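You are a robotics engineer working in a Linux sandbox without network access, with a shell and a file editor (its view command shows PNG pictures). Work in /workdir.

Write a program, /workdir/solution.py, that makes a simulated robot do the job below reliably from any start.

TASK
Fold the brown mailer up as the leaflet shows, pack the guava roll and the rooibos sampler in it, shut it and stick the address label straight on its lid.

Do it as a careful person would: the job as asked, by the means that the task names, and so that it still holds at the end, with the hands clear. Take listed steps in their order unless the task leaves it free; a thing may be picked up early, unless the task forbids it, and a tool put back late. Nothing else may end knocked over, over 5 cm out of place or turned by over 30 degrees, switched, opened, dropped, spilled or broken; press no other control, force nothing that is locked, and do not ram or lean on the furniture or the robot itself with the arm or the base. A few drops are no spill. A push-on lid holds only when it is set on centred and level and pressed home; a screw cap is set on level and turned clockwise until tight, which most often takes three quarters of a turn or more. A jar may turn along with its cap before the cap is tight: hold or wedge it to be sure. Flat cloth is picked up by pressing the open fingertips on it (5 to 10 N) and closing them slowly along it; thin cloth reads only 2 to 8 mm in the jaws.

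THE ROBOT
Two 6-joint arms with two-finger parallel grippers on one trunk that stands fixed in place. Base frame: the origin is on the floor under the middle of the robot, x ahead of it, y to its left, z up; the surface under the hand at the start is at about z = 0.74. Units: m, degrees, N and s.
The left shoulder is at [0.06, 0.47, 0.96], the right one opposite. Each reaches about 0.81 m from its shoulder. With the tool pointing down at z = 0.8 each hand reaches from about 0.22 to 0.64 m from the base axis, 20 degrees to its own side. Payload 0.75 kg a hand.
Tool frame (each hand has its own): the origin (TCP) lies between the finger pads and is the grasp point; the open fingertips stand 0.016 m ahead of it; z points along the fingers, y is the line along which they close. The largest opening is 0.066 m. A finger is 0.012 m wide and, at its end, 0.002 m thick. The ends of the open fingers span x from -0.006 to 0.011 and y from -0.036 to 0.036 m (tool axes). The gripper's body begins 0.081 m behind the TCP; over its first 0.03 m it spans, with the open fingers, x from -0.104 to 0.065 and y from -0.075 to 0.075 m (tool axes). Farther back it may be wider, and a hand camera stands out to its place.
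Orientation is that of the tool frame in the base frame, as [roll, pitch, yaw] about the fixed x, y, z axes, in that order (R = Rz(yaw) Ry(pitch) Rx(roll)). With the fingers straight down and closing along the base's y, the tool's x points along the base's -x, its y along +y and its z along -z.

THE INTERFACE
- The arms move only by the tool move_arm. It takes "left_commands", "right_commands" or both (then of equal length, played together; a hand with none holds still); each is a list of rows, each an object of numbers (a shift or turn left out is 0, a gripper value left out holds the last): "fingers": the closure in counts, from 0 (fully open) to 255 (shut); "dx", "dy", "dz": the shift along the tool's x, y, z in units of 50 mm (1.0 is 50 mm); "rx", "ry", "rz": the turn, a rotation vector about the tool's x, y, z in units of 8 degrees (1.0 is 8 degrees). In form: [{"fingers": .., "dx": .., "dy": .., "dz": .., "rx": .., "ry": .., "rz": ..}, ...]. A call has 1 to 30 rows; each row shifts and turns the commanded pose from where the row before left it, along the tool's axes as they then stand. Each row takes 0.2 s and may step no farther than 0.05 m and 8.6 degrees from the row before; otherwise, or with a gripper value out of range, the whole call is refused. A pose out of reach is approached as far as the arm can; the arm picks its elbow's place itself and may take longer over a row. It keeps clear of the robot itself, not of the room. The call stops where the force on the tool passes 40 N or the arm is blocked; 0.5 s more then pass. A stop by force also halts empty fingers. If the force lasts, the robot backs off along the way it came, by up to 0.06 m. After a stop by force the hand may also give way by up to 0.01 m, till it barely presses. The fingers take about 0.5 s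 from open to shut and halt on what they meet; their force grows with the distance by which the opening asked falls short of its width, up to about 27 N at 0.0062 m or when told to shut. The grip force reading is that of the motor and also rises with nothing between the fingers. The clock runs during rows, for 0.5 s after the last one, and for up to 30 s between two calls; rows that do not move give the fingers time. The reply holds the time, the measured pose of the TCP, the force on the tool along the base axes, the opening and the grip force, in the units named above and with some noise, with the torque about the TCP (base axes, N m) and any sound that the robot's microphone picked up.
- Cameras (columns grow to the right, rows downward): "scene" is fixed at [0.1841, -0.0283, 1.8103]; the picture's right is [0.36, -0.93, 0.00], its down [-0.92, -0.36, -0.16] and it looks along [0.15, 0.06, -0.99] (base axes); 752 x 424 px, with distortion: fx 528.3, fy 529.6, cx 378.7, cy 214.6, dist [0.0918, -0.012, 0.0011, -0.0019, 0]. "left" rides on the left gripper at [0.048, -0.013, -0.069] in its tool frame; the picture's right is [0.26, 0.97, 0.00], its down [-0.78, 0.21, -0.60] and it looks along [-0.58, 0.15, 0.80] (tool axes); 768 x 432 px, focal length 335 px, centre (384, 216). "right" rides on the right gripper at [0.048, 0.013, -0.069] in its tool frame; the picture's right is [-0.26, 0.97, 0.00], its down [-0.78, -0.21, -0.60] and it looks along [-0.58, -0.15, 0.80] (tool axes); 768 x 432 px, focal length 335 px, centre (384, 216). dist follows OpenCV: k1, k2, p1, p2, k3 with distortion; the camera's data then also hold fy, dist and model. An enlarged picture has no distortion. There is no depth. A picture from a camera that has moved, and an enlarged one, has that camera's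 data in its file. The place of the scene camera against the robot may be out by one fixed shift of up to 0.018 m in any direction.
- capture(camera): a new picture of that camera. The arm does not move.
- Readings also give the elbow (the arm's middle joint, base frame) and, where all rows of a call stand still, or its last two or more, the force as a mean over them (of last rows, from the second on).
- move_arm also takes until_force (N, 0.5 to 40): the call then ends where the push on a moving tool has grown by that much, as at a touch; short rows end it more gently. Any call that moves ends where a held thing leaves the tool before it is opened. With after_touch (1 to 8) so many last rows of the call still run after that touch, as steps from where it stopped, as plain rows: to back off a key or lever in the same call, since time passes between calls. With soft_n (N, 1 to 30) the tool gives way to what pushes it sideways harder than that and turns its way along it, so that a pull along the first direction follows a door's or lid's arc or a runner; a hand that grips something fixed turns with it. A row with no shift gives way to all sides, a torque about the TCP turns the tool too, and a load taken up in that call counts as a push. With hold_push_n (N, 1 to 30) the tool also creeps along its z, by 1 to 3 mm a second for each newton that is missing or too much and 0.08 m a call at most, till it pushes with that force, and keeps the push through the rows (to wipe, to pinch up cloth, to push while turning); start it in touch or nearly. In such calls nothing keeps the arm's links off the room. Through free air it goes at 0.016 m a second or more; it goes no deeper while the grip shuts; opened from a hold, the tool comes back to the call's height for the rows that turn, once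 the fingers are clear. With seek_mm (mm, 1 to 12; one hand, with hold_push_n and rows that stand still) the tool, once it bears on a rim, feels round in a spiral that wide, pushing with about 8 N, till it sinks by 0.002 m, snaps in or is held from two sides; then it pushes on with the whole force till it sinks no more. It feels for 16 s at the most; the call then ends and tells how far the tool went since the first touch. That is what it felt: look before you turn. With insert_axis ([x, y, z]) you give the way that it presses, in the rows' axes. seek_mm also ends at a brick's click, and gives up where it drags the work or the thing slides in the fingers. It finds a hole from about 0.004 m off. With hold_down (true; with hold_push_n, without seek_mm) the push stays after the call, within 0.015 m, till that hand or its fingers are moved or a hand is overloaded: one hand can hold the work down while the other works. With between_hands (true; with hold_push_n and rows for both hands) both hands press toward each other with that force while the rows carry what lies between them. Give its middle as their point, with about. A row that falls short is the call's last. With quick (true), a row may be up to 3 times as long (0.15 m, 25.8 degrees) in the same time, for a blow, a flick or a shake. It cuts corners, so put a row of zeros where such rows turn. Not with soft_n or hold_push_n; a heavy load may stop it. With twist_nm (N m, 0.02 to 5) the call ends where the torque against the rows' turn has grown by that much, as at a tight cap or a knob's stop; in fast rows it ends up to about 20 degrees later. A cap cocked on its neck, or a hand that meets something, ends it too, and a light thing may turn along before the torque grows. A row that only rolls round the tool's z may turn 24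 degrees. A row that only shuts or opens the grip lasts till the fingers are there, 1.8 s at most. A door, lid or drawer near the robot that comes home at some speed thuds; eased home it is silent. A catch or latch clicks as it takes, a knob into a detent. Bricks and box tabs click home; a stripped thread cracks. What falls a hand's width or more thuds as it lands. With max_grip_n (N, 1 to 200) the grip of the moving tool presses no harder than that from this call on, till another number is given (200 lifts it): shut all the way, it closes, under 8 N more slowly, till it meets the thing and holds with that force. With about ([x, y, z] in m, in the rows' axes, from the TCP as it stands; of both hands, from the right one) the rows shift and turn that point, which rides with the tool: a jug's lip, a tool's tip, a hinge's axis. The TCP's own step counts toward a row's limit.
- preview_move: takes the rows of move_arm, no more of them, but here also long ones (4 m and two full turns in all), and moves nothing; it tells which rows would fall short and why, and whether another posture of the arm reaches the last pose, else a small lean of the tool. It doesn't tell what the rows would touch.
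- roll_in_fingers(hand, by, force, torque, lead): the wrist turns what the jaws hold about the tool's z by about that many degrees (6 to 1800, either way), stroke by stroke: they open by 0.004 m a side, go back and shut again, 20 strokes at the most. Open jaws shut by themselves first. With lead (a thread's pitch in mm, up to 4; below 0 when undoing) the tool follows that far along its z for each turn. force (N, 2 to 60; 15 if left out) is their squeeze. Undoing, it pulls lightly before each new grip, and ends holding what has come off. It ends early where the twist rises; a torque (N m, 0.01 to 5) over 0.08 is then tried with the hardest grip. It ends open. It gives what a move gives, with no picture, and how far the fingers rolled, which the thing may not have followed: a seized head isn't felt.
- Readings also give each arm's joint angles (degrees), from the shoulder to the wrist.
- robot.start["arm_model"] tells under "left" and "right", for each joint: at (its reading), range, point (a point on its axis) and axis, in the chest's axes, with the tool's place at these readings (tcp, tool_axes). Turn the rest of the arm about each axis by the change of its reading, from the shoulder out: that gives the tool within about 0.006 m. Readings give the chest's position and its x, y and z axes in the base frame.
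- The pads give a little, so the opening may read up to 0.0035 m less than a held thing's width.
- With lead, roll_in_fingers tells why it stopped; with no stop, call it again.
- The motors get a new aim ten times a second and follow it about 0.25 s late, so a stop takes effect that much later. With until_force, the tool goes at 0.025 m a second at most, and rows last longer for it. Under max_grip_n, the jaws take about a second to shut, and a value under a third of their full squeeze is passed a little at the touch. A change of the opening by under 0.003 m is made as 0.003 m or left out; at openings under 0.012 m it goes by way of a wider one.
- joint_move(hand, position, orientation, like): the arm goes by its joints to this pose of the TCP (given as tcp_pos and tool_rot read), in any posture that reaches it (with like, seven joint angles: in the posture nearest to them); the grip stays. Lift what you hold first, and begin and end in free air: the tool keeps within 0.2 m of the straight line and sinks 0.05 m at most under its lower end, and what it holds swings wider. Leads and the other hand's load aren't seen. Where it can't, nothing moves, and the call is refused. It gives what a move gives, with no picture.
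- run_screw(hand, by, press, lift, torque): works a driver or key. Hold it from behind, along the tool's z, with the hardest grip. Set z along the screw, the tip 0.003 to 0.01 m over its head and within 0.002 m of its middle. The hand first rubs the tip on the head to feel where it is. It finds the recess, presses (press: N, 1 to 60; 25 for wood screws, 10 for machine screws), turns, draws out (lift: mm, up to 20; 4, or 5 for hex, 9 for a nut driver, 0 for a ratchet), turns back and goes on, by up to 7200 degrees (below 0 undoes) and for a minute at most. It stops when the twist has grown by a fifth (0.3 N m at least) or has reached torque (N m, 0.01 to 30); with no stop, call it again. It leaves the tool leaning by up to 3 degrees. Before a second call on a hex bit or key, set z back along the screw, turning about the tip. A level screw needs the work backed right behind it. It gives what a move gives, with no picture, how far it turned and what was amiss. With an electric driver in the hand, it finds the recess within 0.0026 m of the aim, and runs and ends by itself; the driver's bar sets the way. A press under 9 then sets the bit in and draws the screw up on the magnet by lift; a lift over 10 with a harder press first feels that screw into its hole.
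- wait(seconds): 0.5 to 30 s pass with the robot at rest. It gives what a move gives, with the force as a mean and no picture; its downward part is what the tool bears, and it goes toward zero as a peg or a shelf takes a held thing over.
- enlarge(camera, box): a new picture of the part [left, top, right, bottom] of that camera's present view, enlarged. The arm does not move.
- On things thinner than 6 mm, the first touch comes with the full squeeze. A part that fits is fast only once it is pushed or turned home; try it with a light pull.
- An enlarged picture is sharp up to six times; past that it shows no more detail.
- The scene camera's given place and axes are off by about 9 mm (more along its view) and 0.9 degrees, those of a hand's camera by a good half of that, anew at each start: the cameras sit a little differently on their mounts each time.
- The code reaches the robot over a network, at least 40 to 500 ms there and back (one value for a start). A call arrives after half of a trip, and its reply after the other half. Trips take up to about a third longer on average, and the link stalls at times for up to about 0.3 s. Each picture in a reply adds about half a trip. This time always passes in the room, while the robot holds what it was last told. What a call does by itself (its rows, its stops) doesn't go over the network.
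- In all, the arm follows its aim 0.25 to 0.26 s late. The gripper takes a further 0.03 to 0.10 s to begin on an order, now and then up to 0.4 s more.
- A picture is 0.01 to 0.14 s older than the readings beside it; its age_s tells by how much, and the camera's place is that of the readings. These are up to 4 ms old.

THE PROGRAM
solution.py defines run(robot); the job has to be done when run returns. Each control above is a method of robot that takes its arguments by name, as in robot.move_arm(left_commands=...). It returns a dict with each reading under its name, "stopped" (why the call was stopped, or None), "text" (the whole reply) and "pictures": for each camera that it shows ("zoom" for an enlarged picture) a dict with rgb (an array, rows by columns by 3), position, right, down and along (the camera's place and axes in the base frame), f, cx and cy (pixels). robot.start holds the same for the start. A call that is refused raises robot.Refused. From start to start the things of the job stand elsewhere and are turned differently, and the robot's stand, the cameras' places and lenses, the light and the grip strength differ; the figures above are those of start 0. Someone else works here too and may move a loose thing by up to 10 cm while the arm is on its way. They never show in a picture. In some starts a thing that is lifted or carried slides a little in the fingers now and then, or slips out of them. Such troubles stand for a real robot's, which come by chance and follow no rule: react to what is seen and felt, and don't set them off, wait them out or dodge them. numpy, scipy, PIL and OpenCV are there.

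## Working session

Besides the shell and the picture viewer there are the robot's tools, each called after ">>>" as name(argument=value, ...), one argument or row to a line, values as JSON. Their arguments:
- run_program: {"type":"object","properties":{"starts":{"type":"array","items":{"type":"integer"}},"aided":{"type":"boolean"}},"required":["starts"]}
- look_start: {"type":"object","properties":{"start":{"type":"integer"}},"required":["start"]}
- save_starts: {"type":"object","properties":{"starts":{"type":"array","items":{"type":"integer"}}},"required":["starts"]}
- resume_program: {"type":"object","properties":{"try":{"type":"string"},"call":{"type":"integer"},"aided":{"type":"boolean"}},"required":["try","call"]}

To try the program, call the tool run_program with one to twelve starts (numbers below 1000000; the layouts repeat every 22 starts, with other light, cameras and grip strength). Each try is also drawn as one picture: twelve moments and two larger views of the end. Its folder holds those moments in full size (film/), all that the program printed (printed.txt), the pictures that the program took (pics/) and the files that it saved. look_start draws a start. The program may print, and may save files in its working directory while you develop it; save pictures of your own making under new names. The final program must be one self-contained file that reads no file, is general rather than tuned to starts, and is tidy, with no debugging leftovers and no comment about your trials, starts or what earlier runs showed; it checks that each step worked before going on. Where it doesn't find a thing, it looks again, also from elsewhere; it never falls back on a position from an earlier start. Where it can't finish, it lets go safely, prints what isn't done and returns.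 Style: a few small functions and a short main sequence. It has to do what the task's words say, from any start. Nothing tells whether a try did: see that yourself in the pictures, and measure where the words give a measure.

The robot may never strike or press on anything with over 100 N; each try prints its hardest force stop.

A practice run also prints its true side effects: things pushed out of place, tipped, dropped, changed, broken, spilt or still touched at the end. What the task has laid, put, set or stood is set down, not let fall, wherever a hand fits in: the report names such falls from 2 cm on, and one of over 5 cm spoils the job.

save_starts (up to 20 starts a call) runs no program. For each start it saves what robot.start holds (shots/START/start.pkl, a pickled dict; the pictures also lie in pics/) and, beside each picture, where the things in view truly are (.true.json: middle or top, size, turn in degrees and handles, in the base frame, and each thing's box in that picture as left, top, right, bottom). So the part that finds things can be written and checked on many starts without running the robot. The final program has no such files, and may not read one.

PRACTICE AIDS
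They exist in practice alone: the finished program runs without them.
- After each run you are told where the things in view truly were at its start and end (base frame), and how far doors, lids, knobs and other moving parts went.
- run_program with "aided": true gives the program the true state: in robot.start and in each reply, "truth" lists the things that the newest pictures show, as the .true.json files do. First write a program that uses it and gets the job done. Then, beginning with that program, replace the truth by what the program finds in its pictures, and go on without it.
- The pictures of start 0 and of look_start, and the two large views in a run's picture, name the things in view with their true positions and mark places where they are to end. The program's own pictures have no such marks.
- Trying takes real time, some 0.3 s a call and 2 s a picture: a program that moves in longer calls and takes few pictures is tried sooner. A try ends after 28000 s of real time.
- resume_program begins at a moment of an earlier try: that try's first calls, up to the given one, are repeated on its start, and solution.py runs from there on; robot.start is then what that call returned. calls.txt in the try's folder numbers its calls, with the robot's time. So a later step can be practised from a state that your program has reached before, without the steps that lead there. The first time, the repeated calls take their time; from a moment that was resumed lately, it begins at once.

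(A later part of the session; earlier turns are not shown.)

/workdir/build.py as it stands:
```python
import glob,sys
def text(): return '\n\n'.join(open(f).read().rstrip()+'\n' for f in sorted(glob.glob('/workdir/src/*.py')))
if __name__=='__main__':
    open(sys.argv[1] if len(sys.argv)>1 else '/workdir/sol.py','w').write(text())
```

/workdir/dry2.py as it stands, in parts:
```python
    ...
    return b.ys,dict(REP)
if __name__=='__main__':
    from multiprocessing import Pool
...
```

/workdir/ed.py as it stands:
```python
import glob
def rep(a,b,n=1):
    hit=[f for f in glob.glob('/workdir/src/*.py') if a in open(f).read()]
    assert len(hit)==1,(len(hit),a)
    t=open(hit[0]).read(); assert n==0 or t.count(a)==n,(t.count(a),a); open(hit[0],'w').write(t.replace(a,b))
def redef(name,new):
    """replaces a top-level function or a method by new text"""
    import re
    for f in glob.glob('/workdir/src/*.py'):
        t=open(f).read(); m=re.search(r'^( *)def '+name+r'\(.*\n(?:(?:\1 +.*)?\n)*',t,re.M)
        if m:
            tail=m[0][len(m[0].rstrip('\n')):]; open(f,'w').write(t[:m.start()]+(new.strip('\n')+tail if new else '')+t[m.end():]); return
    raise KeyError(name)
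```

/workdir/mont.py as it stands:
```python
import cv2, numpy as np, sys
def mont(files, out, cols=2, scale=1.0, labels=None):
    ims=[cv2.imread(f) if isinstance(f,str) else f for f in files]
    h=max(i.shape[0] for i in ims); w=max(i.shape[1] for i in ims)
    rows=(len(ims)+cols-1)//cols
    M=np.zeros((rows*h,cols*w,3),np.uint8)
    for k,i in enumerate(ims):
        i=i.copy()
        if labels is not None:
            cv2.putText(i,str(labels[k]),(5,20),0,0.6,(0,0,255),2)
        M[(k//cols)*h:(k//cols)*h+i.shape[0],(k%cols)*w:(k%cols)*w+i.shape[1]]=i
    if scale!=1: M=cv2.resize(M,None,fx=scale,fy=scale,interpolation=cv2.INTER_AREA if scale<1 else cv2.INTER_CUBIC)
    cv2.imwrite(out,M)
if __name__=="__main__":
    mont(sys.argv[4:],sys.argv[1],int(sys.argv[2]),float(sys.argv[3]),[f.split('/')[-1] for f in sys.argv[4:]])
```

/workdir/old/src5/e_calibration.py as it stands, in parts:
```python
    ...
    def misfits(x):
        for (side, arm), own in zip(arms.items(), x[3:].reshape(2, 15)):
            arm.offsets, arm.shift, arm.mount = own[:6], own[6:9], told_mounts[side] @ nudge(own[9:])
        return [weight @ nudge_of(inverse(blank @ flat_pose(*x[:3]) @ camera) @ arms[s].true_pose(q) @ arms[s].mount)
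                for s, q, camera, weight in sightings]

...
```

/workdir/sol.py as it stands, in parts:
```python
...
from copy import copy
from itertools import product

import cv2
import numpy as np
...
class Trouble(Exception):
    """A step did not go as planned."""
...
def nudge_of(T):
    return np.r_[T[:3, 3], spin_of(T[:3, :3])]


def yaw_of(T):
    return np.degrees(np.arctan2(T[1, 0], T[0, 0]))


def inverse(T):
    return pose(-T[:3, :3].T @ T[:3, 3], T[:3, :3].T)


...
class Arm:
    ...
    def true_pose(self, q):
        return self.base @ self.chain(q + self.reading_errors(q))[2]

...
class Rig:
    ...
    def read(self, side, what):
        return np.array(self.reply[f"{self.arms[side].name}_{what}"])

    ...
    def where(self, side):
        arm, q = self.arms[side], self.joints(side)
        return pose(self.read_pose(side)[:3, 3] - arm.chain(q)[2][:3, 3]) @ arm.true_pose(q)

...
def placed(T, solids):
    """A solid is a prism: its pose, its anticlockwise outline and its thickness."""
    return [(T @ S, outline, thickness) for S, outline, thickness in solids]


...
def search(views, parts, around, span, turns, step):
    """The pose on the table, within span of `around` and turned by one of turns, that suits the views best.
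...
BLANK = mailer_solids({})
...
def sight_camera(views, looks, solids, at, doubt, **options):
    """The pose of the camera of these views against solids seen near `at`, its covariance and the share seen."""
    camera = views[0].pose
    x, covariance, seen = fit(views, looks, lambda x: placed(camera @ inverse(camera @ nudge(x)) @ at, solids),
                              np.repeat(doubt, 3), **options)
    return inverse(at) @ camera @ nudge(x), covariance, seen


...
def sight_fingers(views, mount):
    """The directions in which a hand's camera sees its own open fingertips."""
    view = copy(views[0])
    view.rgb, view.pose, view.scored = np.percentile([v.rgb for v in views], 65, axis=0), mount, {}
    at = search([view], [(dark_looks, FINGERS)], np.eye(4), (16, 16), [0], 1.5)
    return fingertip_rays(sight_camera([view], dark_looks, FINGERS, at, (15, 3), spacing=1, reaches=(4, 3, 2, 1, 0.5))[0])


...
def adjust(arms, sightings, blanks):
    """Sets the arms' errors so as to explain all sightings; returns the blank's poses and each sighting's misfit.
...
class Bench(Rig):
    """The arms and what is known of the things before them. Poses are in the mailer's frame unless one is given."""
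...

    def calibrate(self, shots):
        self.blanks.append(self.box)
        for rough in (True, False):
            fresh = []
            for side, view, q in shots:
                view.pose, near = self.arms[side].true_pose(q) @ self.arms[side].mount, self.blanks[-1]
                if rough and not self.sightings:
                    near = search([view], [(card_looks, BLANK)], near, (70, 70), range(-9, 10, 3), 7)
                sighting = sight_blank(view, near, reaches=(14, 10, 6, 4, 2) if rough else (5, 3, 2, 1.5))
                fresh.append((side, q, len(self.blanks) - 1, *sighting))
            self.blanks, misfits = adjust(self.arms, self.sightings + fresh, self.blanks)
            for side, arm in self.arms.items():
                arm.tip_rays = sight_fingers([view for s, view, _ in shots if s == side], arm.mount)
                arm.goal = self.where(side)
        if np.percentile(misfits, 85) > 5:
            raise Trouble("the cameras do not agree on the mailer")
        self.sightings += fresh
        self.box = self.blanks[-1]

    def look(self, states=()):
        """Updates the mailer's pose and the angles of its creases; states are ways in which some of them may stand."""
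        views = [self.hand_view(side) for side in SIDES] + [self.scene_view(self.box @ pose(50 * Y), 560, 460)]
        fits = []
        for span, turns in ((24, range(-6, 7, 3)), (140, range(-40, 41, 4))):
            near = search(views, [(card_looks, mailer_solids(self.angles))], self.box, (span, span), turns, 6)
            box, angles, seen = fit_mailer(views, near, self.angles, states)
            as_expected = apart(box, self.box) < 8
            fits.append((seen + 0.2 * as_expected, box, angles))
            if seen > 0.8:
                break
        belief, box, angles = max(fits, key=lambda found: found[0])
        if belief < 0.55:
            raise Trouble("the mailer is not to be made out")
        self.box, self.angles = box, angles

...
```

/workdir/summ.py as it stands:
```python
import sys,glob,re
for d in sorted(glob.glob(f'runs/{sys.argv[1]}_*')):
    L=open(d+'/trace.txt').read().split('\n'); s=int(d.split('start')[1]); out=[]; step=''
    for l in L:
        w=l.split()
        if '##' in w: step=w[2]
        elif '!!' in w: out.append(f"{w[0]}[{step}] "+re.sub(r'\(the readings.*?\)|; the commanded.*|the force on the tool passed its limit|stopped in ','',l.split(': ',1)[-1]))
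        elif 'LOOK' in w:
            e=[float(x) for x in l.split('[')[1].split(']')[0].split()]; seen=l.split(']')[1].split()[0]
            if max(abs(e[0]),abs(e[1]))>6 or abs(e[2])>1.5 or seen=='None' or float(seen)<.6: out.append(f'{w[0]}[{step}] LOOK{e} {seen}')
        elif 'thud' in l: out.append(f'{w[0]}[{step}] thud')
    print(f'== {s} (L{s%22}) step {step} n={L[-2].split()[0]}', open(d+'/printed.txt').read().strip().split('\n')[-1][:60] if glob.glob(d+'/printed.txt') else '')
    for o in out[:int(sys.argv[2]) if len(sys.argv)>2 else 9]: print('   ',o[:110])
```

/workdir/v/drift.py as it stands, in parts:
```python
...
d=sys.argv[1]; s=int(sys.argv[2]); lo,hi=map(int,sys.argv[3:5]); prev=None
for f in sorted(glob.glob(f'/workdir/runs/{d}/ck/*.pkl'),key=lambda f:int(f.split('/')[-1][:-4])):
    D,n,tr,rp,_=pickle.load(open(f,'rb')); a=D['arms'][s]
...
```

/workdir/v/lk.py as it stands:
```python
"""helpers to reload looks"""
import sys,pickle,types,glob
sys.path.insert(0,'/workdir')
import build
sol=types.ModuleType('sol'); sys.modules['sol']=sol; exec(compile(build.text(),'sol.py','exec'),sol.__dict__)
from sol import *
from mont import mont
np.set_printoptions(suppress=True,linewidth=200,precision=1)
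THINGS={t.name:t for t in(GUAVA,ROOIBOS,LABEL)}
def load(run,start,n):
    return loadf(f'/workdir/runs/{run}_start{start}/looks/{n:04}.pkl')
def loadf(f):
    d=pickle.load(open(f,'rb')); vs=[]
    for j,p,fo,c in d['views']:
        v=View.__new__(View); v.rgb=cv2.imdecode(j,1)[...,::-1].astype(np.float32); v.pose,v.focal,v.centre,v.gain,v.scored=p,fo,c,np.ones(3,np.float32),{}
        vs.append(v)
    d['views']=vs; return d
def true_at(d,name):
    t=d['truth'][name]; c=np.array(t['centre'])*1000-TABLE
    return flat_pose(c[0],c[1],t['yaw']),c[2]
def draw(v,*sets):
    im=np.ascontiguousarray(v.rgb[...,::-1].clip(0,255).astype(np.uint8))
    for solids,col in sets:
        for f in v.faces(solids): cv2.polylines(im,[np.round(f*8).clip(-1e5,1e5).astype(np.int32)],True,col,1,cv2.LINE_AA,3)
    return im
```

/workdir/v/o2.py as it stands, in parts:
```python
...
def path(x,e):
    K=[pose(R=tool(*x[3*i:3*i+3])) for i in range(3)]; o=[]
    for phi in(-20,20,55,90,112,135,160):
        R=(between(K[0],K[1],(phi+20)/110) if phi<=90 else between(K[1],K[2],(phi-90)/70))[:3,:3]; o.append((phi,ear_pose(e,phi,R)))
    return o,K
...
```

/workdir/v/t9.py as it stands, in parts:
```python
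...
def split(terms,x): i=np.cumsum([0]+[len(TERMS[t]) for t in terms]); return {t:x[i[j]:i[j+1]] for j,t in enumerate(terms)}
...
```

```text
truly, at the end (base frame, m): brown mailer middle [0.284, 0.015, 0.741], turned -88.0 degrees; address label middle [0.226, -0.048, 0.781], turned -88.0 degrees; brown mailer left wall top middle [0.281, 0.106, 0.801], turned to 85.5 degrees (shut 90.0, open 0.0); brown mailer right wall top middle [0.288, -0.075, 0.801], turned to 90.4 degrees (shut 90.0, open 0.0); brown mailer left outer wall middle [0.28, 0.109, 0.771], turned to 89.5 degrees (shut 90.0, open 0.0); brown mailer right outer wall middle [0.288, -0.078, 0.771], turned to 89.5 degrees (shut 90.0, open 0.0); brown mailer left lid wing middle [0.279, 0.092, 0.783], turned to 103.1 degrees (shut 90.0, open 0.0); brown mailer right lid wing middle [0.286, -0.062, 0.783], turned to 103.1 degrees (shut 90.0, open 0.0); brown mailer right inner wall middle [0.288, -0.071, 0.771], turned to 88.9 degrees (shut 90.0, open 0.0); white plug middle [0.345, 0.412, 0.746], turned 174.0 degrees; blue plug middle [0.278, 0.447, 0.746], turned 174.0 degrees; label feeder middle [0.399, -0.395, 0.777], turned -74.0 degrees; brown mailer lid middle [0.285, 0.015, 0.804], turned to 84.8 degrees (shut 90.0, open 0.0); brown mailer tuck flap middle [0.231, 0.013, 0.782], turned to 94.4 degrees (shut 90.0, open 0.0); brown mailer front wall middle [0.228, 0.013, 0.771], turned to 89.2 degrees (shut 90.0, open 0.0); brown mailer back wall middle [0.34, 0.018, 0.771], turned to 91.2 degrees (shut 90.0, open 0.0)
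truly, parts that move: brown mailer right back ear turns from 90 (shut) to 0 (open) degrees: 0 at the start, -13.5 to 155.6 on the way, 89.5 at the end; brown mailer right lid wing turns from 90 (shut) to 0 (open) degrees: 0 at the start, -1.1 to 172 on the way, 103.1 at the end; brown mailer back wall turns from 90 (shut) to 0 (open) degrees: -0 at the start, -0 to 91.3 on the way, 91.2 at the end; brown mailer lid turns from 90 (shut) to 0 (open) degrees: -0 at the start, -1.5 to 91.5 on the way, 84.8 at the end; brown mailer right outer wall turns from 90 (shut) to 0 (open) degrees: -0 at the start, -0 to 90.5 on the way, 89.5 at the end; brown mailer right wall top turns from 90 (shut) to 0 (open) degrees: 0 at the start, -0.4 to 99.2 on the way, 90.4 at the end; brown mailer right inner wall turns from 90 (shut) to 0 (open) degrees: 0 at the start, 0 to 99.1 on the way, 88.9 at the end; brown mailer tuck flap turns from 90 (shut) to 0 (open) degrees: -0 at the start, -0 to 142.3 on the way, 94.4 at the end
733 Trying to fold the flap and the wings: the fingers do not have the wing folded against the lid
931 Trying to stick the label on: the label is not on the lid
966 Trying to stick the label on: the address label is not to be seen
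1001 Trying to stick the label on: the address label is not to be seen
1036 Trying to stick the label on: the address label is not to be seen
FAILED 14 stick the label on

start 283: the program ran to its end; ended at 1163 s after 924 calls; force stops 0; side effects: none; picture: runs/082_start283/film.png
truly, at the start (base frame, m): brown mailer middle [0.295, -0.061, 0.741], turned -73.0 degrees; guava roll middle [0.489, 0.389, 0.748], turned -117.0 degrees; brown mailer inside top [0.299, -0.06, 0.743], turned -73.0 degrees; rooibos sampler middle [0.238, 0.302, 0.749], turned -64.0 degrees; address label middle [0.407, -0.339, 0.815], turned -78.0 degrees; brown mailer left back ear middle [0.342, 0.074, 0.741], turned to 0.0 degrees (shut 90.0, open 0.0); brown mailer left inner wall middle [0.239, 0.118, 0.741], turned to 0.0 degrees (shut 90.0, open 0.0); brown mailer left wall top middle [0.249, 0.088, 0.741], turned to 0.0 degrees (shut 90.0, open 0.0); brown mailer left outer wall middle [0.259, 0.056, 0.741], turned to -0.0 degrees (shut 90.0, open 0.0); brown mailer left lid wing middle [0.428, 0.089, 0.741], turned to 0.0 degrees (shut 90.0, open 0.0); brown mailer right outer wall middle [0.332, -0.179, 0.741], turned to -0.0 degrees (shut 90.0, open 0.0); brown mailer right wall top middle [0.342, -0.21, 0.741], turned to 0.0 degrees (shut 90.0, open 0.0); brown mailer right back ear middle [0.41, -0.146, 0.741], turned to 0.0 degrees (shut 90.0, open 0.0); brown mailer right front ear middle [0.248, -0.196, 0.741], turned to -0.0 degrees (shut 90.0, open 0.0); brown mailer right inner wall middle [0.351, -0.241, 0.741], turned to 0.0 degrees (shut 90.0, open 0.0); brown mailer back wall middle [0.377, -0.036, 0.741], turned to -0.0 degrees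 (shut 90.0, open 0.0)
truly, at the end (base frame, m): brown mailer middle [0.408, 0.022, 0.741], turned -90.0 degrees; address label middle [0.408, 0.023, 0.801], turned -91.0 degrees; label feeder middle [0.448, -0.33, 0.777], turned -78.0 degrees; brown mailer left wall top middle [0.409, 0.112, 0.801], turned to 84.1 degrees (shut 90.0, open 0.0); brown mailer right wall top middle [0.408, -0.069, 0.801], turned to 90.0 degrees (shut 90.0, open 0.0); brown mailer left outer wall middle [0.409, 0.115, 0.771], turned to 89.6 degrees (shut 90.0, open 0.0); brown mailer left front ear middle [0.377, 0.112, 0.77], turned to 89.5 degrees (shut 90.0, open 0.0); brown mailer right outer wall middle [0.408, -0.072, 0.771], turned to 89.5 degrees (shut 90.0, open 0.0); brown mailer left inner wall middle [0.409, 0.108, 0.772], turned to 95.2 degrees (shut 90.0, open 0.0); brown mailer left lid wing middle [0.409, 0.099, 0.778], turned to 103.2 degrees (shut 90.0, open 0.0); brown mailer right inner wall middle [0.408, -0.065, 0.772], turned to 89.3 degrees (shut 90.0, open 0.0); brown mailer right lid wing middle [0.408, -0.056, 0.778], turned to 103.2 degrees (shut 90.0, open 0.0); brown mailer lid middle [0.409, 0.022, 0.799], turned to 90.2 degrees (shut 90.0, open 0.0); brown mailer tuck flap middle [0.355, 0.022, 0.772], turned to 89.4 degrees (shut 90.0, open 0.0); brown mailer front wall middle [0.352, 0.022, 0.771], turned to 89.4 degrees (shut 90.0, open 0.0); white plug middle [0.266, 0.48, 0.746], turned -177.0 degrees
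truly, parts that move: brown mailer left back ear turns from 90 (shut) to 0 (open) degrees: 0 at the start, -11.5 to 154.5 on the way, 89.5 at the end; brown mailer left inner wall turns from 90 (shut) to 0 (open) degrees: 0 at the start, 0 to 106.3 on the way, 95.2 at the end; brown mailer left wall top turns from 90 (shut) to 0 (open) degrees: 0 at the start, 0 to 93.1 on the way, 84.1 at the end; brown mailer left outer wall turns from 90 (shut) to 0 (open) degrees: -0 at the start, -0 to 90.6 on the way, 89.6 at the end; brown mailer left lid wing turns from 90 (shut) to 0 (open) degrees: 0 at the start, -5.6 to 172 on the way, 103.2 at the end; brown mailer right outer wall turns from 90 (shut) to 0 (open) degrees: -0 at the start, -0 to 90.5 on the way, 89.5 at the end; brown mailer right wall top turns from 90 (shut) to 0 (open) degrees: 0 at the start, -0.2 to 99.3 on the way, 90 at the end; brown mailer right back ear turns from 90 (shut) to 0 (open) degrees: 0 at the start, -11.5 to 156.1 on the way, 89.5 at the end
858 Trying to stick the label on: the lid does not stay shut
DONE
```

```bash
cd /workdir; python summ.py 082 6; cat tr.sh; grep CAL runs/082_start272/trace.txt | cut -c1-260
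```

```text
== 264 (L0) step 14 n=889 DONE
== 265 (L1) step 14 n=899 DONE
    61[1] the guava roll has been moved
== 269 (L5) step 14 n=996 DONE
    745[12] the fingers do not have the wing folded against the lid
    798[12] the fingers do not have the wing folded against the lid
== 270 (L6) step 14 n=897 DONE
    134[4] LOOK[-0.7, 7.4, 0.1] 1.0
    147[4] LOOK[-0.6, 6.9, -0.0] 1.0
    167[4] LOOK[-1.0, 7.7, -0.0] 1.0
    188[4] LOOK[-0.5, 7.9, 0.2] 0.99
    220[4] LOOK[-0.7, 8.2, 0.1] 0.99
    235[4] LOOK[1.8, 9.4, -0.6] 0.92
== 272 (L8) step 0 n=227 FAILED 0 find the mailer
    41[0] the cameras do not agree on the mailer
    97[0] the cameras do not agree on the mailer
    154[0] the cameras do not agree on the mailer
    211[0] the cameras do not agree on the mailer
== 275 (L11) step 14 n=962 DONE
    206[4] LOOK[-1.5, -6.1, -0.3] 0.99
    361[5] LOOK[-0.2, -6.1, -0.3] 1.0
    377[6] LOOK[0.2, -6.6, -0.5] 0.93
    495[6] LOOK[-0.4, -6.6, -0.4] 0.98
    498[7] LOOK[-0.5, -6.7, -0.4] 0.99
    833[13] LOOK[-2.0, -6.2, -0.3] 0.99
== 276 (L12) step 14 n=1223 FAILED 14 stick the label on
    141[2] row 7 (right hand):  at 40 N 
    807[12] the fingers do not have the wing folded against the lid
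    852[12] the fingers do not have the wing folded against the lid
    949[13] the lid does not stay shut
    1102[14] the label is not on the lid
    1137[14] the address label is not to be seen
== 277 (L13) step 14 n=968 DONE
== 278 (L14) step 14 n=1023 FAILED 14 stick the label on
    898[14] row 14 (right hand):  at 41 N 
    937[14] the address label is not to be seen
    972[14] the address label is not to be seen
    1007[14] the address label is not to be seen
== 281 (L17) step 4 n=542 FAILED 4 raise the back wall
    272[4] LOOK[-3.6, 19.1, -1.1] 0.64
    298[4] the back wall does not stand
    350[4] LOOK[-2.1, 24.6, 0.4] 0.61
    376[4] the back wall does not stand
    426[4] LOOK[-2.5, 23.5, 0.7] 0.59
    452[4] the back wall does not stand
== 282 (L18) step 14 n=1052 FAILED 14 stick the label on
    253[4] LOOK[6.6, -0.9, -0.9] 0.94
    733[12] the fingers do not have the wing folded against the lid
    931[14] the label is not on the lid
    966[14] the address label is not to be seen
    1001[14] the address label is not to be seen
    1036[14] the address label is not to be seen
== 283 (L19) step 14 n=924 DONE
    258[5] LOOK[-1.4, -6.6, -0.2] 1.0
    296[6] LOOK[-1.7, -6.2, -0.2] 0.96
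    484[8] LOOK[-2.1, -6.1, -0.3] 0.77
    576[9] LOOK[-2.6, -6.2, -0.4] 0.99
    579[10] LOOK[-2.8, -6.2, -0.4] 0.98
    729[13] LOOK[-2.1, -6.1, -0.4] 0.98
#!/bin/sh
# tr.sh RUN START FROM TO
awk -v a=$3 -v b=$4 '$1>=a && $1<=b' /workdir/runs/$1_start$2/trace.txt | grep -v " stand_by" | sed -e 's/(the readings[^)]*)//; s/; the commanded.*//; s/the force on the tool passed its limit//; s/outerL.*innerR=[0-9]*//; s/^\([0-9]*\) \([a-z_]\{1,6\}\)[a-z_]*:/\1 \2:/' | cut -c1-${5:-200}
```

```bash
cd /workdir && cat src/e_calibration.py; ls v/
```

```text
# ---------------------------------------------------------------- calibration

BLANK = mailer_solids({})
FINGERS = [(pose((0, s * 32.5, 15.4), spin(X * (90 + s * lean))), vec((-5.6, -25), (14.7, -25), (9.5, 0), (-1, 0)), 0)
           for s in (-1, 1) for lean in (0, 20)]
ARM_DOUBT = np.r_[1, 0.8, 0.8, 3, 1.2, 2.2, [0.3] * 12, 3, 3, 2.5, 0.35, 0.35, 0.1, 4, 4, 5, 0.45, 0.45, 0.45]


def sight_camera(views, looks, solids, at, doubt, **options):
    """The pose of the camera of these views against solids seen near `at`, its covariance and the share seen."""
    camera = views[0].pose
    x, covariance, seen = fit(views, looks, lambda x: placed(camera @ inverse(camera @ nudge(x)) @ at, solids),
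                              np.repeat(doubt, 3), **options)
    return inverse(at) @ camera @ nudge(x), covariance, seen


def fingertip_rays(mount):
    tips = carry(inverse(mount), [TIP - Y * OPEN / 2, TIP + Y * OPEN / 2])
    return np.ravel(tips[:, :2] / tips[:, 2:])


def sight_fingers(views, mount):
    """The directions in which a hand's camera sees its own open fingertips."""
    view = copy(views[0])
    view.rgb, view.pose, view.scored = np.percentile([v.rgb for v in views], 65, axis=0), mount, {}
    at = search([view], [(dark_looks, FINGERS)], np.eye(4), (16, 16), [0], 1.5)
    return fingertip_rays(sight_camera([view], dark_looks, FINGERS, at, (15, 3), spacing=1, reaches=(4, 3, 2, 1, 0.5))[0])


def sight_blank(view, near, **options):
    """A camera's pose against the flat blank, and the matrix that whitens that pose's error."""
    camera, covariance, _ = sight_camera([view], card_looks, BLANK, near, (12, 4), **options)
    return camera, np.linalg.inv(np.linalg.cholesky(covariance + np.diag(np.repeat([0.25, 0.06], 3) ** 2)))


def adjust(arms, sightings, blanks):
    """Sets the arms' errors so as to explain all sightings; returns the blank's poses and each sighting's misfit.

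    A sighting is an arm's side, its joint readings, which of the blank's poses it saw, and what sight_blank gave.
    """
    doubt = np.r_[ARM_DOUBT, ARM_DOUBT, [30, 30, 3] * len(blanks)]

    def explain(x):
        for arm, own in zip(arms.values(), x[:60].reshape(2, 5, 6)):
            arm.joint_errors, arm.base, arm.mount = own[:3], nudge(own[3]), arm.told_mount @ nudge(own[4])
            arm.base = pose(arm.shoulder) @ arm.base @ pose(-arm.shoulder)
        places = [T @ flat_pose(*step) for T, step in zip(blanks, x[60:].reshape(-1, 3))]
        return places, [weight @ nudge_of(inverse(places[k] @ camera) @ arms[s].true_pose(q) @ arms[s].mount)
                        for s, q, k, camera, weight in sightings]

    def residuals(x):
        views = [r / (1 + r @ r / 20) ** 0.25 for r in explain(x)[1]]
        tips = [(fingertip_rays(arm.mount) - arm.tip_rays) / 0.002 for arm in arms.values() if arm.tip_rays is not None]
        return np.hstack(views + tips + [x / doubt])

    places, misfits = explain(least_squares(residuals, 0 * doubt, x_scale=doubt, ftol=1e-4, method="lm").x)
    return places, np.linalg.norm(misfits, axis=1)
a.png
b.png
c1.py
c2.py
drift.py
edges.pkl
fing.pkl
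hand.png
hand.py
l1.py
l2.py
l3.py
last.png
lay.py
lid_stats.py
lid_stats2.py
lid_stats3.py
lk.py
m0.png
m1.png
m2.png
o.png
o1.py
o2.py
rubs.py
s_back.py
s_close.py
s_ears.py
s_front.py
s_label.py
s_pack.py
s_side.py
s_survey.py
side_stats.py
sight.pkl
state_at.py
t1.py
t10.py
t11.py
t12.py
t2.py
t3.py
t4.py
t5.py
t6.py
t7.py
t8.py
t9.py
t_bare.py
t_lab.py
t_seen.py
t_show.py
t_slip.py
t_spot.py
t_spot2.py
t_top.py
wb.py
wb2.py
```

```bash
cd /workdir/v && cat > t_cal.py <<'EOF'
from lk import *
import os
run,start=sys.argv[1],int(sys.argv[2])
f=[f for f in sorted(glob.glob(f'/workdir/runs/{run}_start{start}/looks/*.pkl')) if pickle.load(open(f,'rb'))['kind']=='cal'][0]
p=loadf(f); print(f,p['box'][:2,3],yaw_of(p['box']))
ims=[]
for v in p['views']:
    cam,cov,seen=sight_camera([v],card_looks,BLANK,p['box'],(12,4))
    print(nudge_of(inverse(v.pose)@p['box']@cam).round(1),round(seen,2))
    v.pose=p['box']@cam
    ims.append(cv2.resize(draw(v,(placed(p['box'],BLANK),(0,255,0))),(480,270),interpolation=cv2.INTER_AREA))
ims+= [ims[0]*0]*2
cv2.imwrite('/tmp/m.png',np.vstack([np.hstack(ims[i:i+3]) for i in range(0,12,3)]))
EOF
python t_cal.py 082 272
```

```text
/workdir/runs/082_start272/looks/0041.pkl [333.9 -81. ] -99.81924989667925
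[-1.4 16.9 10.4  0.1  0.1 -0. ] 0.98
[19.3  0.   3.5  0.3 -0.  -0.4] 0.61
[-17.1  -6.5   7.8  -0.1   0.    0. ] 0.79
[ 2.6  0.3 -5.4 -0.3  1.5  0. ] 0.24
[-6.6 12.5 13.3 -0.1  0.1  0. ] 0.99
[ -8.3 -13.9  -9.9   0.1   0.   -0. ] 0.99
[16.1 -2.4 -8.   0.4  0.2 -0.1] 0.61
[-13.4  13.6  -4.2   0.2  -0.2  -0.1] 0.73
[  3.4  14.3 -14.6  -0.1   0.1  -0.1] 0.59
[-15.   -9.2 -10.3   0.    0.2  -0.1] 0.99
```

View /tmp/m.png

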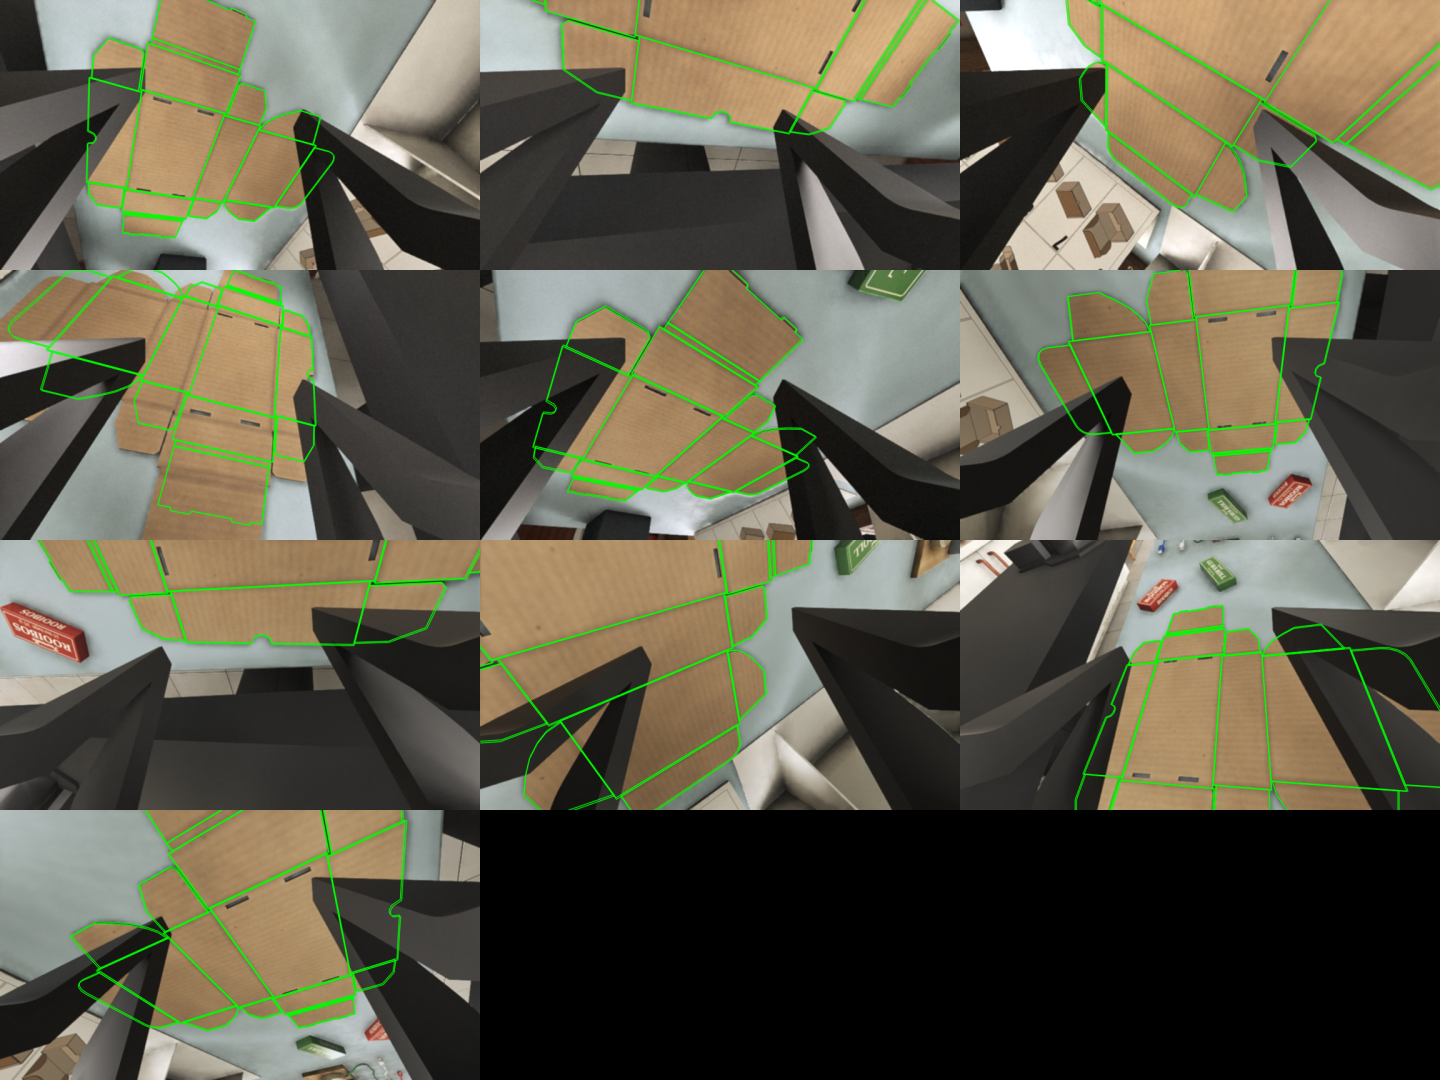

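```bash
cd /workdir/v && cat > t_cal2.py <<'EOF'
from lk import *
import time
def replay(d,verbose=False):
    f=[f for f in sorted(glob.glob(d+'/looks/00[0-9]*.pkl')) if pickle.load(open(f,'rb'))['kind']=='cal'][0]
    p=loadf(f); st=pickle.load(open(d+'/ck0.pkl','rb'))[0]
    b=Bench.__new__(Bench); b.__dict__.update(st); b.where=lambda s:np.eye(4)
    ck=max(int(x.split('/')[-1][:-4]) for x in glob.glob(d+'/ck/*.pkl') if int(x.split('/')[-1][:-4])<p['n'])
    b.box=pickle.load(open(f'{d}/ck/{ck}.pkl','rb'))[0]['box']
    log=[]; A=sol.adjust; S=sol.sight_camera; seen=[]
    def adj(*a):
        r=A(*a); log.append((r[1],np.array(seen[-10:]),[x.joint_errors[0].copy() for x in b.arms.values()])); return r
    def sc(v,l,*a,**k):
        r=S(v,l,*a,**k)
        if l is card_looks: seen.append(r[2])
        return r
    sol.adjust,sol.sight_camera=adj,sc; t=time.time(); ok=True
    try: b.calibrate([(k,v,q) for (k,q),v in zip(p['q'],p['views'])])
    except Trouble: ok=False
    sol.adjust,sol.sight_camera=A,S
    o=f'{d[-12:]} {ok} {time.time()-t:.0f}s'
    for m,s,e in log if verbose else log[-1:]: o+=f'\n  {m} {s}'+(f' {e[0]} {e[1]}' if verbose else '')
    return o
if __name__=='__main__':
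    from multiprocessing import Pool
    ds=[d for a in sys.argv[1:] for d in sorted(glob.glob('/workdir/runs/'+a+'*'))]
    for o in Pool(2).starmap(replay,[(d,len(ds)<3) for d in ds]): print(o)
EOF
OMP_NUM_THREADS=1 python t_cal2.py 082_start272
```

```text
082_start272 False 7s
  [  1.1   6.6   1.1 110.5   1.5   0.9   0.8   0.8   1.7   2. ] [1.  0.4 0.8 0.2 1.  1.  0.6 0.7 0.6 0.7] [ 2.3  1.4 -1.  -6.3 -0.7  0.8] [-0.3  0.3  0.2  0.9  1.8  0.9]
  [ 2.7 13.8 13.1  5.5  3.2  1.4  0.8  1.5  1.5  1.1] [1.  0.6 0.8 0.1 1.  1.  0.6 0.7 0.6 1. ] [ 2.   0.2  0.3 -6.5 -1.   0.5] [-0.4  0.5  0.   1.   1.6  0.7]
```

```bash
cd /workdir && python - <<'EOF'
import sys; sys.path.insert(0,'/workdir')
from ed import *
redef('sight_blank','''
def sight_blank(view, near, **options):
    """A camera's pose against the flat blank, the matrix that whitens that pose's error, and the share seen."""
    camera, covariance, seen = sight_camera([view], card_looks, BLANK, near, (12, 4), **options)
    return camera, np.linalg.inv(np.linalg.cholesky(covariance + np.diag(np.repeat([0.25, 0.06], 3) ** 2))), seen
''')
redef('calibrate','''
    def calibrate(self, shots):
        self.blanks.append(self.box)
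        for rough in (True, True, False):
            fresh = []
            for side, view, q in shots:
                view.pose, guesses = self.arms[side].true_pose(q) @ self.arms[side].mount, [self.blanks[-1]]
                if rough and not self.sightings:
                    guesses.append(search([view], [(card_looks, BLANK)], guesses[0], (70, 70), range(-12, 13, 3), 7))
                reaches = (14, 10, 6, 4, 2) if rough else (5, 3, 2, 1.5)
                *sighting, seen = max((sight_blank(view, near, reaches=reaches) for near in guesses), key=itemgetter(2))
                if seen > 0.42:
                    fresh.append((side, q, len(self.blanks) - 1, *sighting))
            self.blanks, misfits = adjust(self.arms, self.sightings + fresh, self.blanks)
            for side, arm in self.arms.items():
                arm.tip_rays = sight_fingers([view for s, view, _ in shots if s == side], arm.mount)
                arm.goal = self.where(side)
        if np.sum(misfits[len(self.sightings):] < 5) < len(shots) - 2:
            raise Trouble("the cameras do not agree on the mailer")
        self.sightings += fresh
        self.box = self.blanks[-1]
''')
rep("from itertools import product\n","from itertools import product\nfrom operator import itemgetter\n")
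rep("key=lambda found: found[0]","key=itemgetter(0)")
rep("    return places, np.linalg.norm(misfits, axis=1)","    return places, vec(*map(np.linalg.norm, misfits))")
t=open('v/t_cal2.py').read()
t=t.replace("try: b.calibrate([(k,v,q) for","import os; rg=np.random.default_rng(int(d[-3:])); dq={k:rg.normal(size=6)*ARM_DOUBT[:6]*float(os.environ.get('N',0)) for k in SIDES}\n    try: b.calibrate([(k,v,q+dq[k]) for")
t=t.replace("o+=f'\\n  {m} {s}'","o+=f'  n={len(m)} max {m.max():.1f} minseen {s.min():.2f} firstpass {len(log[0][0])} q3 {e[0][3]:.1f} {e[1][3]:.1f}'")
open('v/t_cal2.py','w').write(t)
EOF
cd v; OMP_NUM_THREADS=1 python t_cal2.py 082 077; echo; N=1.2 OMP_NUM_THREADS=1 python t_cal2.py 082
```

```text
082_start264 True 12s  n=9 max 1.4 minseen 0.41 firstpass 9 q3 2.2 -3.8
082_start265 True 13s  n=10 max 2.3 minseen 0.42 firstpass 10 q3 -0.4 6.1
082_start269 True 12s  n=9 max 1.0 minseen 0.34 firstpass 8 q3 6.2 2.5
082_start270 True 12s  n=9 max 2.1 minseen 0.37 firstpass 9 q3 -3.8 -2.0
082_start272 True 13s  n=10 max 2.9 minseen 0.60 firstpass 9 q3 -7.9 0.9
082_start275 True 12s  n=9 max 1.9 minseen 0.40 firstpass 8 q3 -0.2 4.9
082_start276 True 13s  n=9 max 1.4 minseen 0.33 firstpass 8 q3 -1.8 3.8
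082_start277 True 12s  n=8 max 1.5 minseen 0.25 firstpass 8 q3 0.9 -2.4
082_start278 True 12s  n=9 max 1.0 minseen 0.40 firstpass 9 q3 2.4 1.5
082_start281 True 12s  n=9 max 1.3 minseen 0.40 firstpass 9 q3 -3.0 -2.9
082_start282 True 13s  n=9 max 1.2 minseen 0.40 firstpass 9 q3 -1.9 0.4
082_start283 True 12s  n=8 max 1.8 minseen 0.36 firstpass 8 q3 -1.1 6.5
077_start236 True 13s  n=10 max 1.1 minseen 0.62 firstpass 10 q3 0.4 2.6
077_start237 True 13s  n=9 max 1.4 minseen 0.41 firstpass 9 q3 -3.0 -3.0
077_start238 True 13s  n=9 max 4.0 minseen 0.39 firstpass 9 q3 -1.7 0.6
077_start240 True 13s  n=10 max 2.1 minseen 0.47 firstpass 10 q3 2.4 3.4
077_start241 True 13s  n=10 max 1.9 minseen 0.58 firstpass 10 q3 -3.6 -0.9
077_start242 True 12s  n=9 max 1.2 minseen 0.41 firstpass 9 q3 2.0 -3.7
077_start243 True 13s  n=10 max 2.2 minseen 0.54 firstpass 10 q3 -0.5 5.9
077_start244 True 13s  n=10 max 2.4 minseen 0.44 firstpass 10 q3 1.6 0.2
077_start245 True 13s  n=9 max 1.2 minseen 0.41 firstpass 9 q3 2.6 2.9
077_start246 True 12s  n=9 max 1.2 minseen 0.29 firstpass 9 q3 0.6 1.4
077_start247 True 13s  n=9 max 1.2 minseen 0.36 firstpass 8 q3 6.0 2.5
077_start248 True 16s  n=9 max 1.3 minseen 0.38 firstpass 8 q3 -4.0 -1.8

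082_start264 True 13s  n=9 max 1.3 minseen 0.41 firstpass 8 q3 3.1 -7.1
082_start265 True 13s  n=10 max 2.2 minseen 0.42 firstpass 7 q3 3.4 10.0
082_start269 True 14s  n=9 max 1.0 minseen 0.34 firstpass 7 q3 6.4 -1.2
082_start270 True 14s  n=9 max 2.0 minseen 0.37 firstpass 9 q3 -4.5 -2.8
082_start272 True 13s  n=10 max 2.8 minseen 0.59 firstpass 6 q3 -12.8 -0.8
082_start275 True 12s  n=9 max 1.9 minseen 0.40 firstpass 7 q3 1.6 1.6
082_start276 True 13s  n=9 max 1.4 minseen 0.33 firstpass 6 q3 -6.1 2.9
082_start277 True 13s  n=8 max 1.5 minseen 0.25 firstpass 5 q3 -2.1 -4.9
082_start278 True 15s  n=9 max 1.0 minseen 0.40 firstpass 8 q3 4.8 5.7
082_start281 True 13s  n=9 max 1.5 minseen 0.40 firstpass 6 q3 -10.5 -6.7
082_start282 True 14s  n=9 max 1.4 minseen 0.40 firstpass 9 q3 2.9 2.2
082_start283 True 12s  n=8 max 1.8 minseen 0.36 firstpass 7 q3 -1.1 6.0
```

```bash
cd /workdir && python - <<'EOF'
import sys; sys.path.insert(0,'/workdir')
from ed import *
rep("if seen > 0.42:","if seen > (0.42 if rough else 0.15):")
EOF
./tr.sh 082 281 225 300 170; echo; grep -h "raise_bac.*LOOK" runs/082_*/trace.txt | cut -c1-150 | awk 'NR%1==0' | grep -v "wallb=-\?[0-9] " | head -40
```

```text
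226 pinch_:1028 L(-108,194,29)e(-8,8,9)F(-15,-21,13)g1.8 B(-2,5,2,-2) LG=45 
228 pinch_:1030 R(32,183,52)e(0,0,-3)F(-8,8,-8)g0.0 B(2,4,2,-2) 
230 crease:1046 R(-11,-70,47)e(-1,2,-3)F(12,-4,1)g0.0 B(2,4,2,-2) 
232 press:784 R(-11,-69,10)e(-1,3,-2)F(-0,0,4)g0.0 B(2,4,2,-2) 
234 press:786 R(-11,-72,4)e(-1,0,-0)F(-2,1,6)g0.0 B(2,4,2,-2) 
236 press:792 R(-11,-72,3)e(-1,0,-1)F(6,-3,16)g0.0 B(2,4,2,-2) 
238 press:792 R(-11,-72,3)e(-1,0,-1)F(14,-5,19)g0.0 B(2,4,2,-2) 
240 crease:1048 L(-116,106,188)e(-8,7,1)F(-3,16,-6)g1.8 B(2,-14,43,-3)t47 LG=3 LoW=3 RoW=3 bW=6 fW=47 
241 crease:1050 B(2,-14,43,-3)t47 
243 crease:1051 L(-108,170,113)e(-3,5,12)F(-6,-8,-0)g1.8 B(4,0,24,-3)t23 LG=21 bW=1 fW=23 
245 crease:1052 R(-12,-70,52)e(-2,2,-2)F(0,-1,-7)g0.0 B(8,-1,25,-3)t23 
247 crease:1054 L(-101,180,48)e(1,1,5)F(-7,-11,6)g1.8 B(23,7,3,2)t1 LG=37 Lid=8 bW=4 
252 crease:1057 LOOK [-1.4 -1.8  0.3] 0.97 wallb=7 lid=6 wingL=36 wallf=22 | LG=37 Lid=8 bW=4
254 raise_:1069 R(199,1,100)e(-1,1,-0)F(6,-9,0)g66.0 B(1,2,2,-1)t1 
256 press:784 R(198,-3,10)e(-2,-3,-2)F(-2,2,5)g66.0 B(1,2,2,-1)t1 
258 press:786 R(200,-1,4)e(0,-1,-0)F(-0,0,5)g66.0 B(1,2,2,-1)t1 RoW=0 
260 press:792 R(201,-2,3)e(1,-2,-1)F(3,-6,14)g66.0 B(1,2,2,0) 
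262 press:792 R(201,-1,3)e(1,-1,-1)F(4,-9,25)g65.7 B(1,2,2,0) 
264 raise_:1072 L(-113,77,142)e(-6,14,11)F(-7,11,-1)g1.8 B(3,-1,7,0)t4 LG=-3 Lid=14 RbE=-3 RoW=4 
267 raise_:1075 LOOK [-0.9  0.3 -0.5] 0.8 wallb=72 lid=13 wingL=-9 wallf=23 | LG=-3 Lid=13 RbE=-3 RoW=4
269 raise_:1072 L(-112,17,137)e(-5,19,20)F(-16,6,7)g1.8 B(2,1,8,0)t4 LG=2 
272 raise_:1075 LOOK [-3.6 19.1 -1.1] 0.64 wallb=110 lid=7 wingL=-2 wallf=17 | RbE=-5 RoW=4
274 raise_:1076 L(-111,-34,86)e(-4,16,13)F(-14,4,12)g7.2 B(5,-17,5,1)t2 LG=21 
275 raise_:1077 B(6,-18,4,1)t2 
277 raise_:1080 L(-109,71,135)e(-2,8,4)F(-9,-6,4)g1.8 B(7,-19,10,1)t4 LG=5 Lid=34 RbE=1 
279 raise_:1081 R(201,-14,114)e(0,3,0)F(0,1,-6)g66.0 B(10,-23,10,1)t4 
283 raise_:1084 L(-106,66,143)e(1,3,-2)F(6,10,-10)g1.8 B(8,-25,13,1)t5 
285 raise_:1086 L(-107,65,148)e(0,2,3)F(-4,-11,5)g1.8 B(-7,-36,16,-8)t7 LG=14 Lid=31 bW=48 
287 raise_:1087 L(-107,66,134)e(1,3,4)F(-4,-8,5)g1.8 B(-6,-38,9,-9)t3 bW=51 
289 let_go:823 L(-107,66,134)e(1,3,4)F(-4,-8,5)g1.8 B(-6,-38,9,-9)t3 
291 let_go:825 L(-107,66,134)e(1,3,4)F(-3,-7,4)g26.7 B(-6,-37,2,-9) LoW=0 
293 let_go:827 L(-179,58,148)e(1,2,-1)F(5,11,-9)g26.7 B(-6,-37,2,-9) 
298 raise_:1089 LOOK [-0.5 -3.   0.2] 0.97 wallb=50 lid=32 wingL=15 wallf=24 | LG=14
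298 !! Trying to raise the back wall: the back wall does not stand
300 let_go:823 L(-248,-13,161)e(0,4,1)F(0,1,-6)g65.7 B(0,3,2,-1) 

238 raise_bac:1075 LOOK [ 0.7 -1.5  0. ] 0.88 wallb=77 lid=10 wingL=-4 wallf=23 | LG=-3 Lid=8
243 raise_bac:1075 LOOK [ 0.6 -0.5  0.1] 0.99 wallb=110 lid=8 wingL=-4 wallf=21 | Lid=5
269 raise_bac:1089 LOOK [ 0.8 -1.9  0.2] 1.0 wallb=83 lid=-0 wingL=14 wallf=22 | LG=12
250 raise_bac:1075 LOOK [-1.1  2.4 -0.7] 0.75 wallb=74 lid=12 wingL=-8 wallf=22 | LG=-5 Lid=12
255 raise_bac:1075 LOOK [-1.7  2.  -0.6] 0.92 wallb=108 lid=7 wingL=-4 wallf=22 | Lid=9
281 raise_bac:1089 LOOK [-0.7  0.1 -0.3] 0.94 wallb=83 lid=1 wingL=8 wallf=22 | LG=7
247 raise_bac:1075 LOOK [ 3.4  1.7 -0.6] 0.96 wallb=77 lid=9 wingL=-5 wallf=22 | LG=-4 Lid=9
252 raise_bac:1075 LOOK [ 2.4  1.6 -0.3] 1.0 wallb=109 lid=8 wingL=-4 wallf=21 | Lid=6
279 raise_bac:1089 LOOK [ 2.9  1.3 -0.4] 1.0 wallb=82 lid=1 wingL=12 wallf=22 | LG=11
235 raise_bac:1075 LOOK [ 1.8  9.4 -0.6] 0.92 wallb=74 lid=12 wingL=-7 wallf=20 | LG=-3 Lid=12 RbE=-3 RoW=3
240 raise_bac:1075 LOOK [ 1.5 17.9 -1.5] 0.85 wallb=108 lid=6 wingL=-3 wallf=-2 | RbE=-5 RoW=4
266 raise_bac:1089 LOOK [-1.5  7.1  0. ] 1.0 wallb=78 lid=4 wingL=14 wallf=21 | LG=13
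294 raise_bac:1075 LOOK [-1.  -5.2 -0.6] 0.91 wallb=73 lid=12 wingL=-8 wallf=24 | LG=-4 Lid=12
299 raise_bac:1075 LOOK [-0.8 -4.4 -0.8] 1.0 wallb=108 lid=1 wingL=-2 wallf=22 |
326 raise_bac:1089 LOOK [-0.1 -5.4 -0.3] 1.0 wallb=82 lid=0 wingL=15 wallf=23 | LG=14
322 raise_bac:1075 LOOK [-1.5 -3.3 -0.3] 0.95 wallb=76 lid=10 wingL=-5 wallf=24 | LG=-3 Lid=10
327 raise_bac:1075 LOOK [-2.7 -2.  -0.5] 1.0 wallb=110 lid=7 wingL=-4 wallf=21 | Lid=6
353 raise_bac:1089 LOOK [-1.  -3.4  0.2] 1.0 wallb=82 lid=-0 wingL=14 wallf=23 | LG=13
273 raise_bac:1075 LOOK [-0.6 -1.4  0.3] 0.83 wallb=76 lid=10 wingL=-7 wallf=23 | LG=-4 Lid=10
278 raise_bac:1075 LOOK [-0.9  0.1 -0.1] 0.93 wallb=108 lid=9 wingL=-6 wallf=21 |
305 raise_bac:1089 LOOK [-1.2 -2.6  0.6] 1.0 wallb=82 lid=1 wingL=17 wallf=22 | LG=15
326 raise_bac:1075 LOOK [-0.7  1.8 -0.1] 0.89 wallb=76 lid=11 wingL=-6 wallf=23 | LG=-5 Lid=9
331 raise_bac:1075 LOOK [-0.5  2.6  0.1] 1.0 wallb=109 lid=8 wingL=-3 wallf=21 |
358 raise_bac:1089 LOOK [-0.8  0.6  0.1] 0.99 wallb=82 lid=1 wingL=13 wallf=22 | LG=11
267 raise_bac:1075 LOOK [-0.9  0.3 -0.5] 0.8 wallb=72 lid=13 wingL=-9 wallf=23 | LG=-3 Lid=13 RbE=-3 RoW=4
272 raise_bac:1075 LOOK [-3.6 19.1 -1.1] 0.64 wallb=110 lid=7 wingL=-2 wallf=17 | RbE=-5 RoW=4
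298 raise_bac:1089 LOOK [-0.5 -3.   0.2] 0.97 wallb=50 lid=32 wingL=15 wallf=24 | LG=14
319 raise_bac:1063 LOOK [-0.4 -2.7  0.2] 0.99 wallb=50 lid=31 wingL=15 wallf=24 | LG=14
345 raise_bac:1075 LOOK [-0.9 -2.   0.2] 0.98 wallb=60 lid=28 wingL=-2 wallf=24 | LG=-3 Lid=27
350 raise_bac:1075 LOOK [-2.1 24.6  0.4] 0.61 wallb=111 lid=2 wingL=-0 wallf=15 | LG=-4 Lid=33
376 raise_bac:1089 LOOK [-0.9 -2.2  0.2] 0.99 wallb=47 lid=35 wingL=11 wallf=24 | LG=10
397 raise_bac:1063 LOOK [-0.9 -2.2  0. ] 1.0 wallb=46 lid=35 wingL=12 wallf=24 | LG=10
421 raise_bac:1075 LOOK [-1.2 -1.9 -0. ] 0.96 wallb=62 lid=24 wingL=-8 wallf=26 | LG=-5 Lid=29 bW=59
426 raise_bac:1075 LOOK [-2.5 23.5  0.7] 0.59 wallb=111 lid=10 wingL=-6 wallf=16 | LG=-3 Lid=32 RoW=-4
452 raise_bac:1089 LOOK [-1.4 -2.3  0.2] 0.99 wallb=47 lid=36 wingL=9 wallf=24 | LG=8
473 raise_bac:1063 LOOK [-1.5 -2.3  0.1] 0.99 wallb=47 lid=36 wingL=9 wallf=24 | LG=8
495 raise_bac:1075 LOOK [-1.  -1.8  0.3] 0.99 wallb=56 lid=31 wingL=-6 wallf=24 | LG=-5 Lid=31
500 raise_bac:1075 LOOK [-2.8 21.6  0.2] 0.59 wallb=111 lid=10 wingL=-6 wallf=19 | LG=-3 Lid=31
526 raise_bac:1089 LOOK [-1.5 -2.5  0.2] 0.98 wallb=48 lid=34 wingL=12 wallf=23 | LG=11
248 raise_bac:1075 LOOK [ 5.1 -1.7 -0.8] 0.96 wallb=74 lid=12 wingL=-6 wallf=21 | LG=-4 Lid=12
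```

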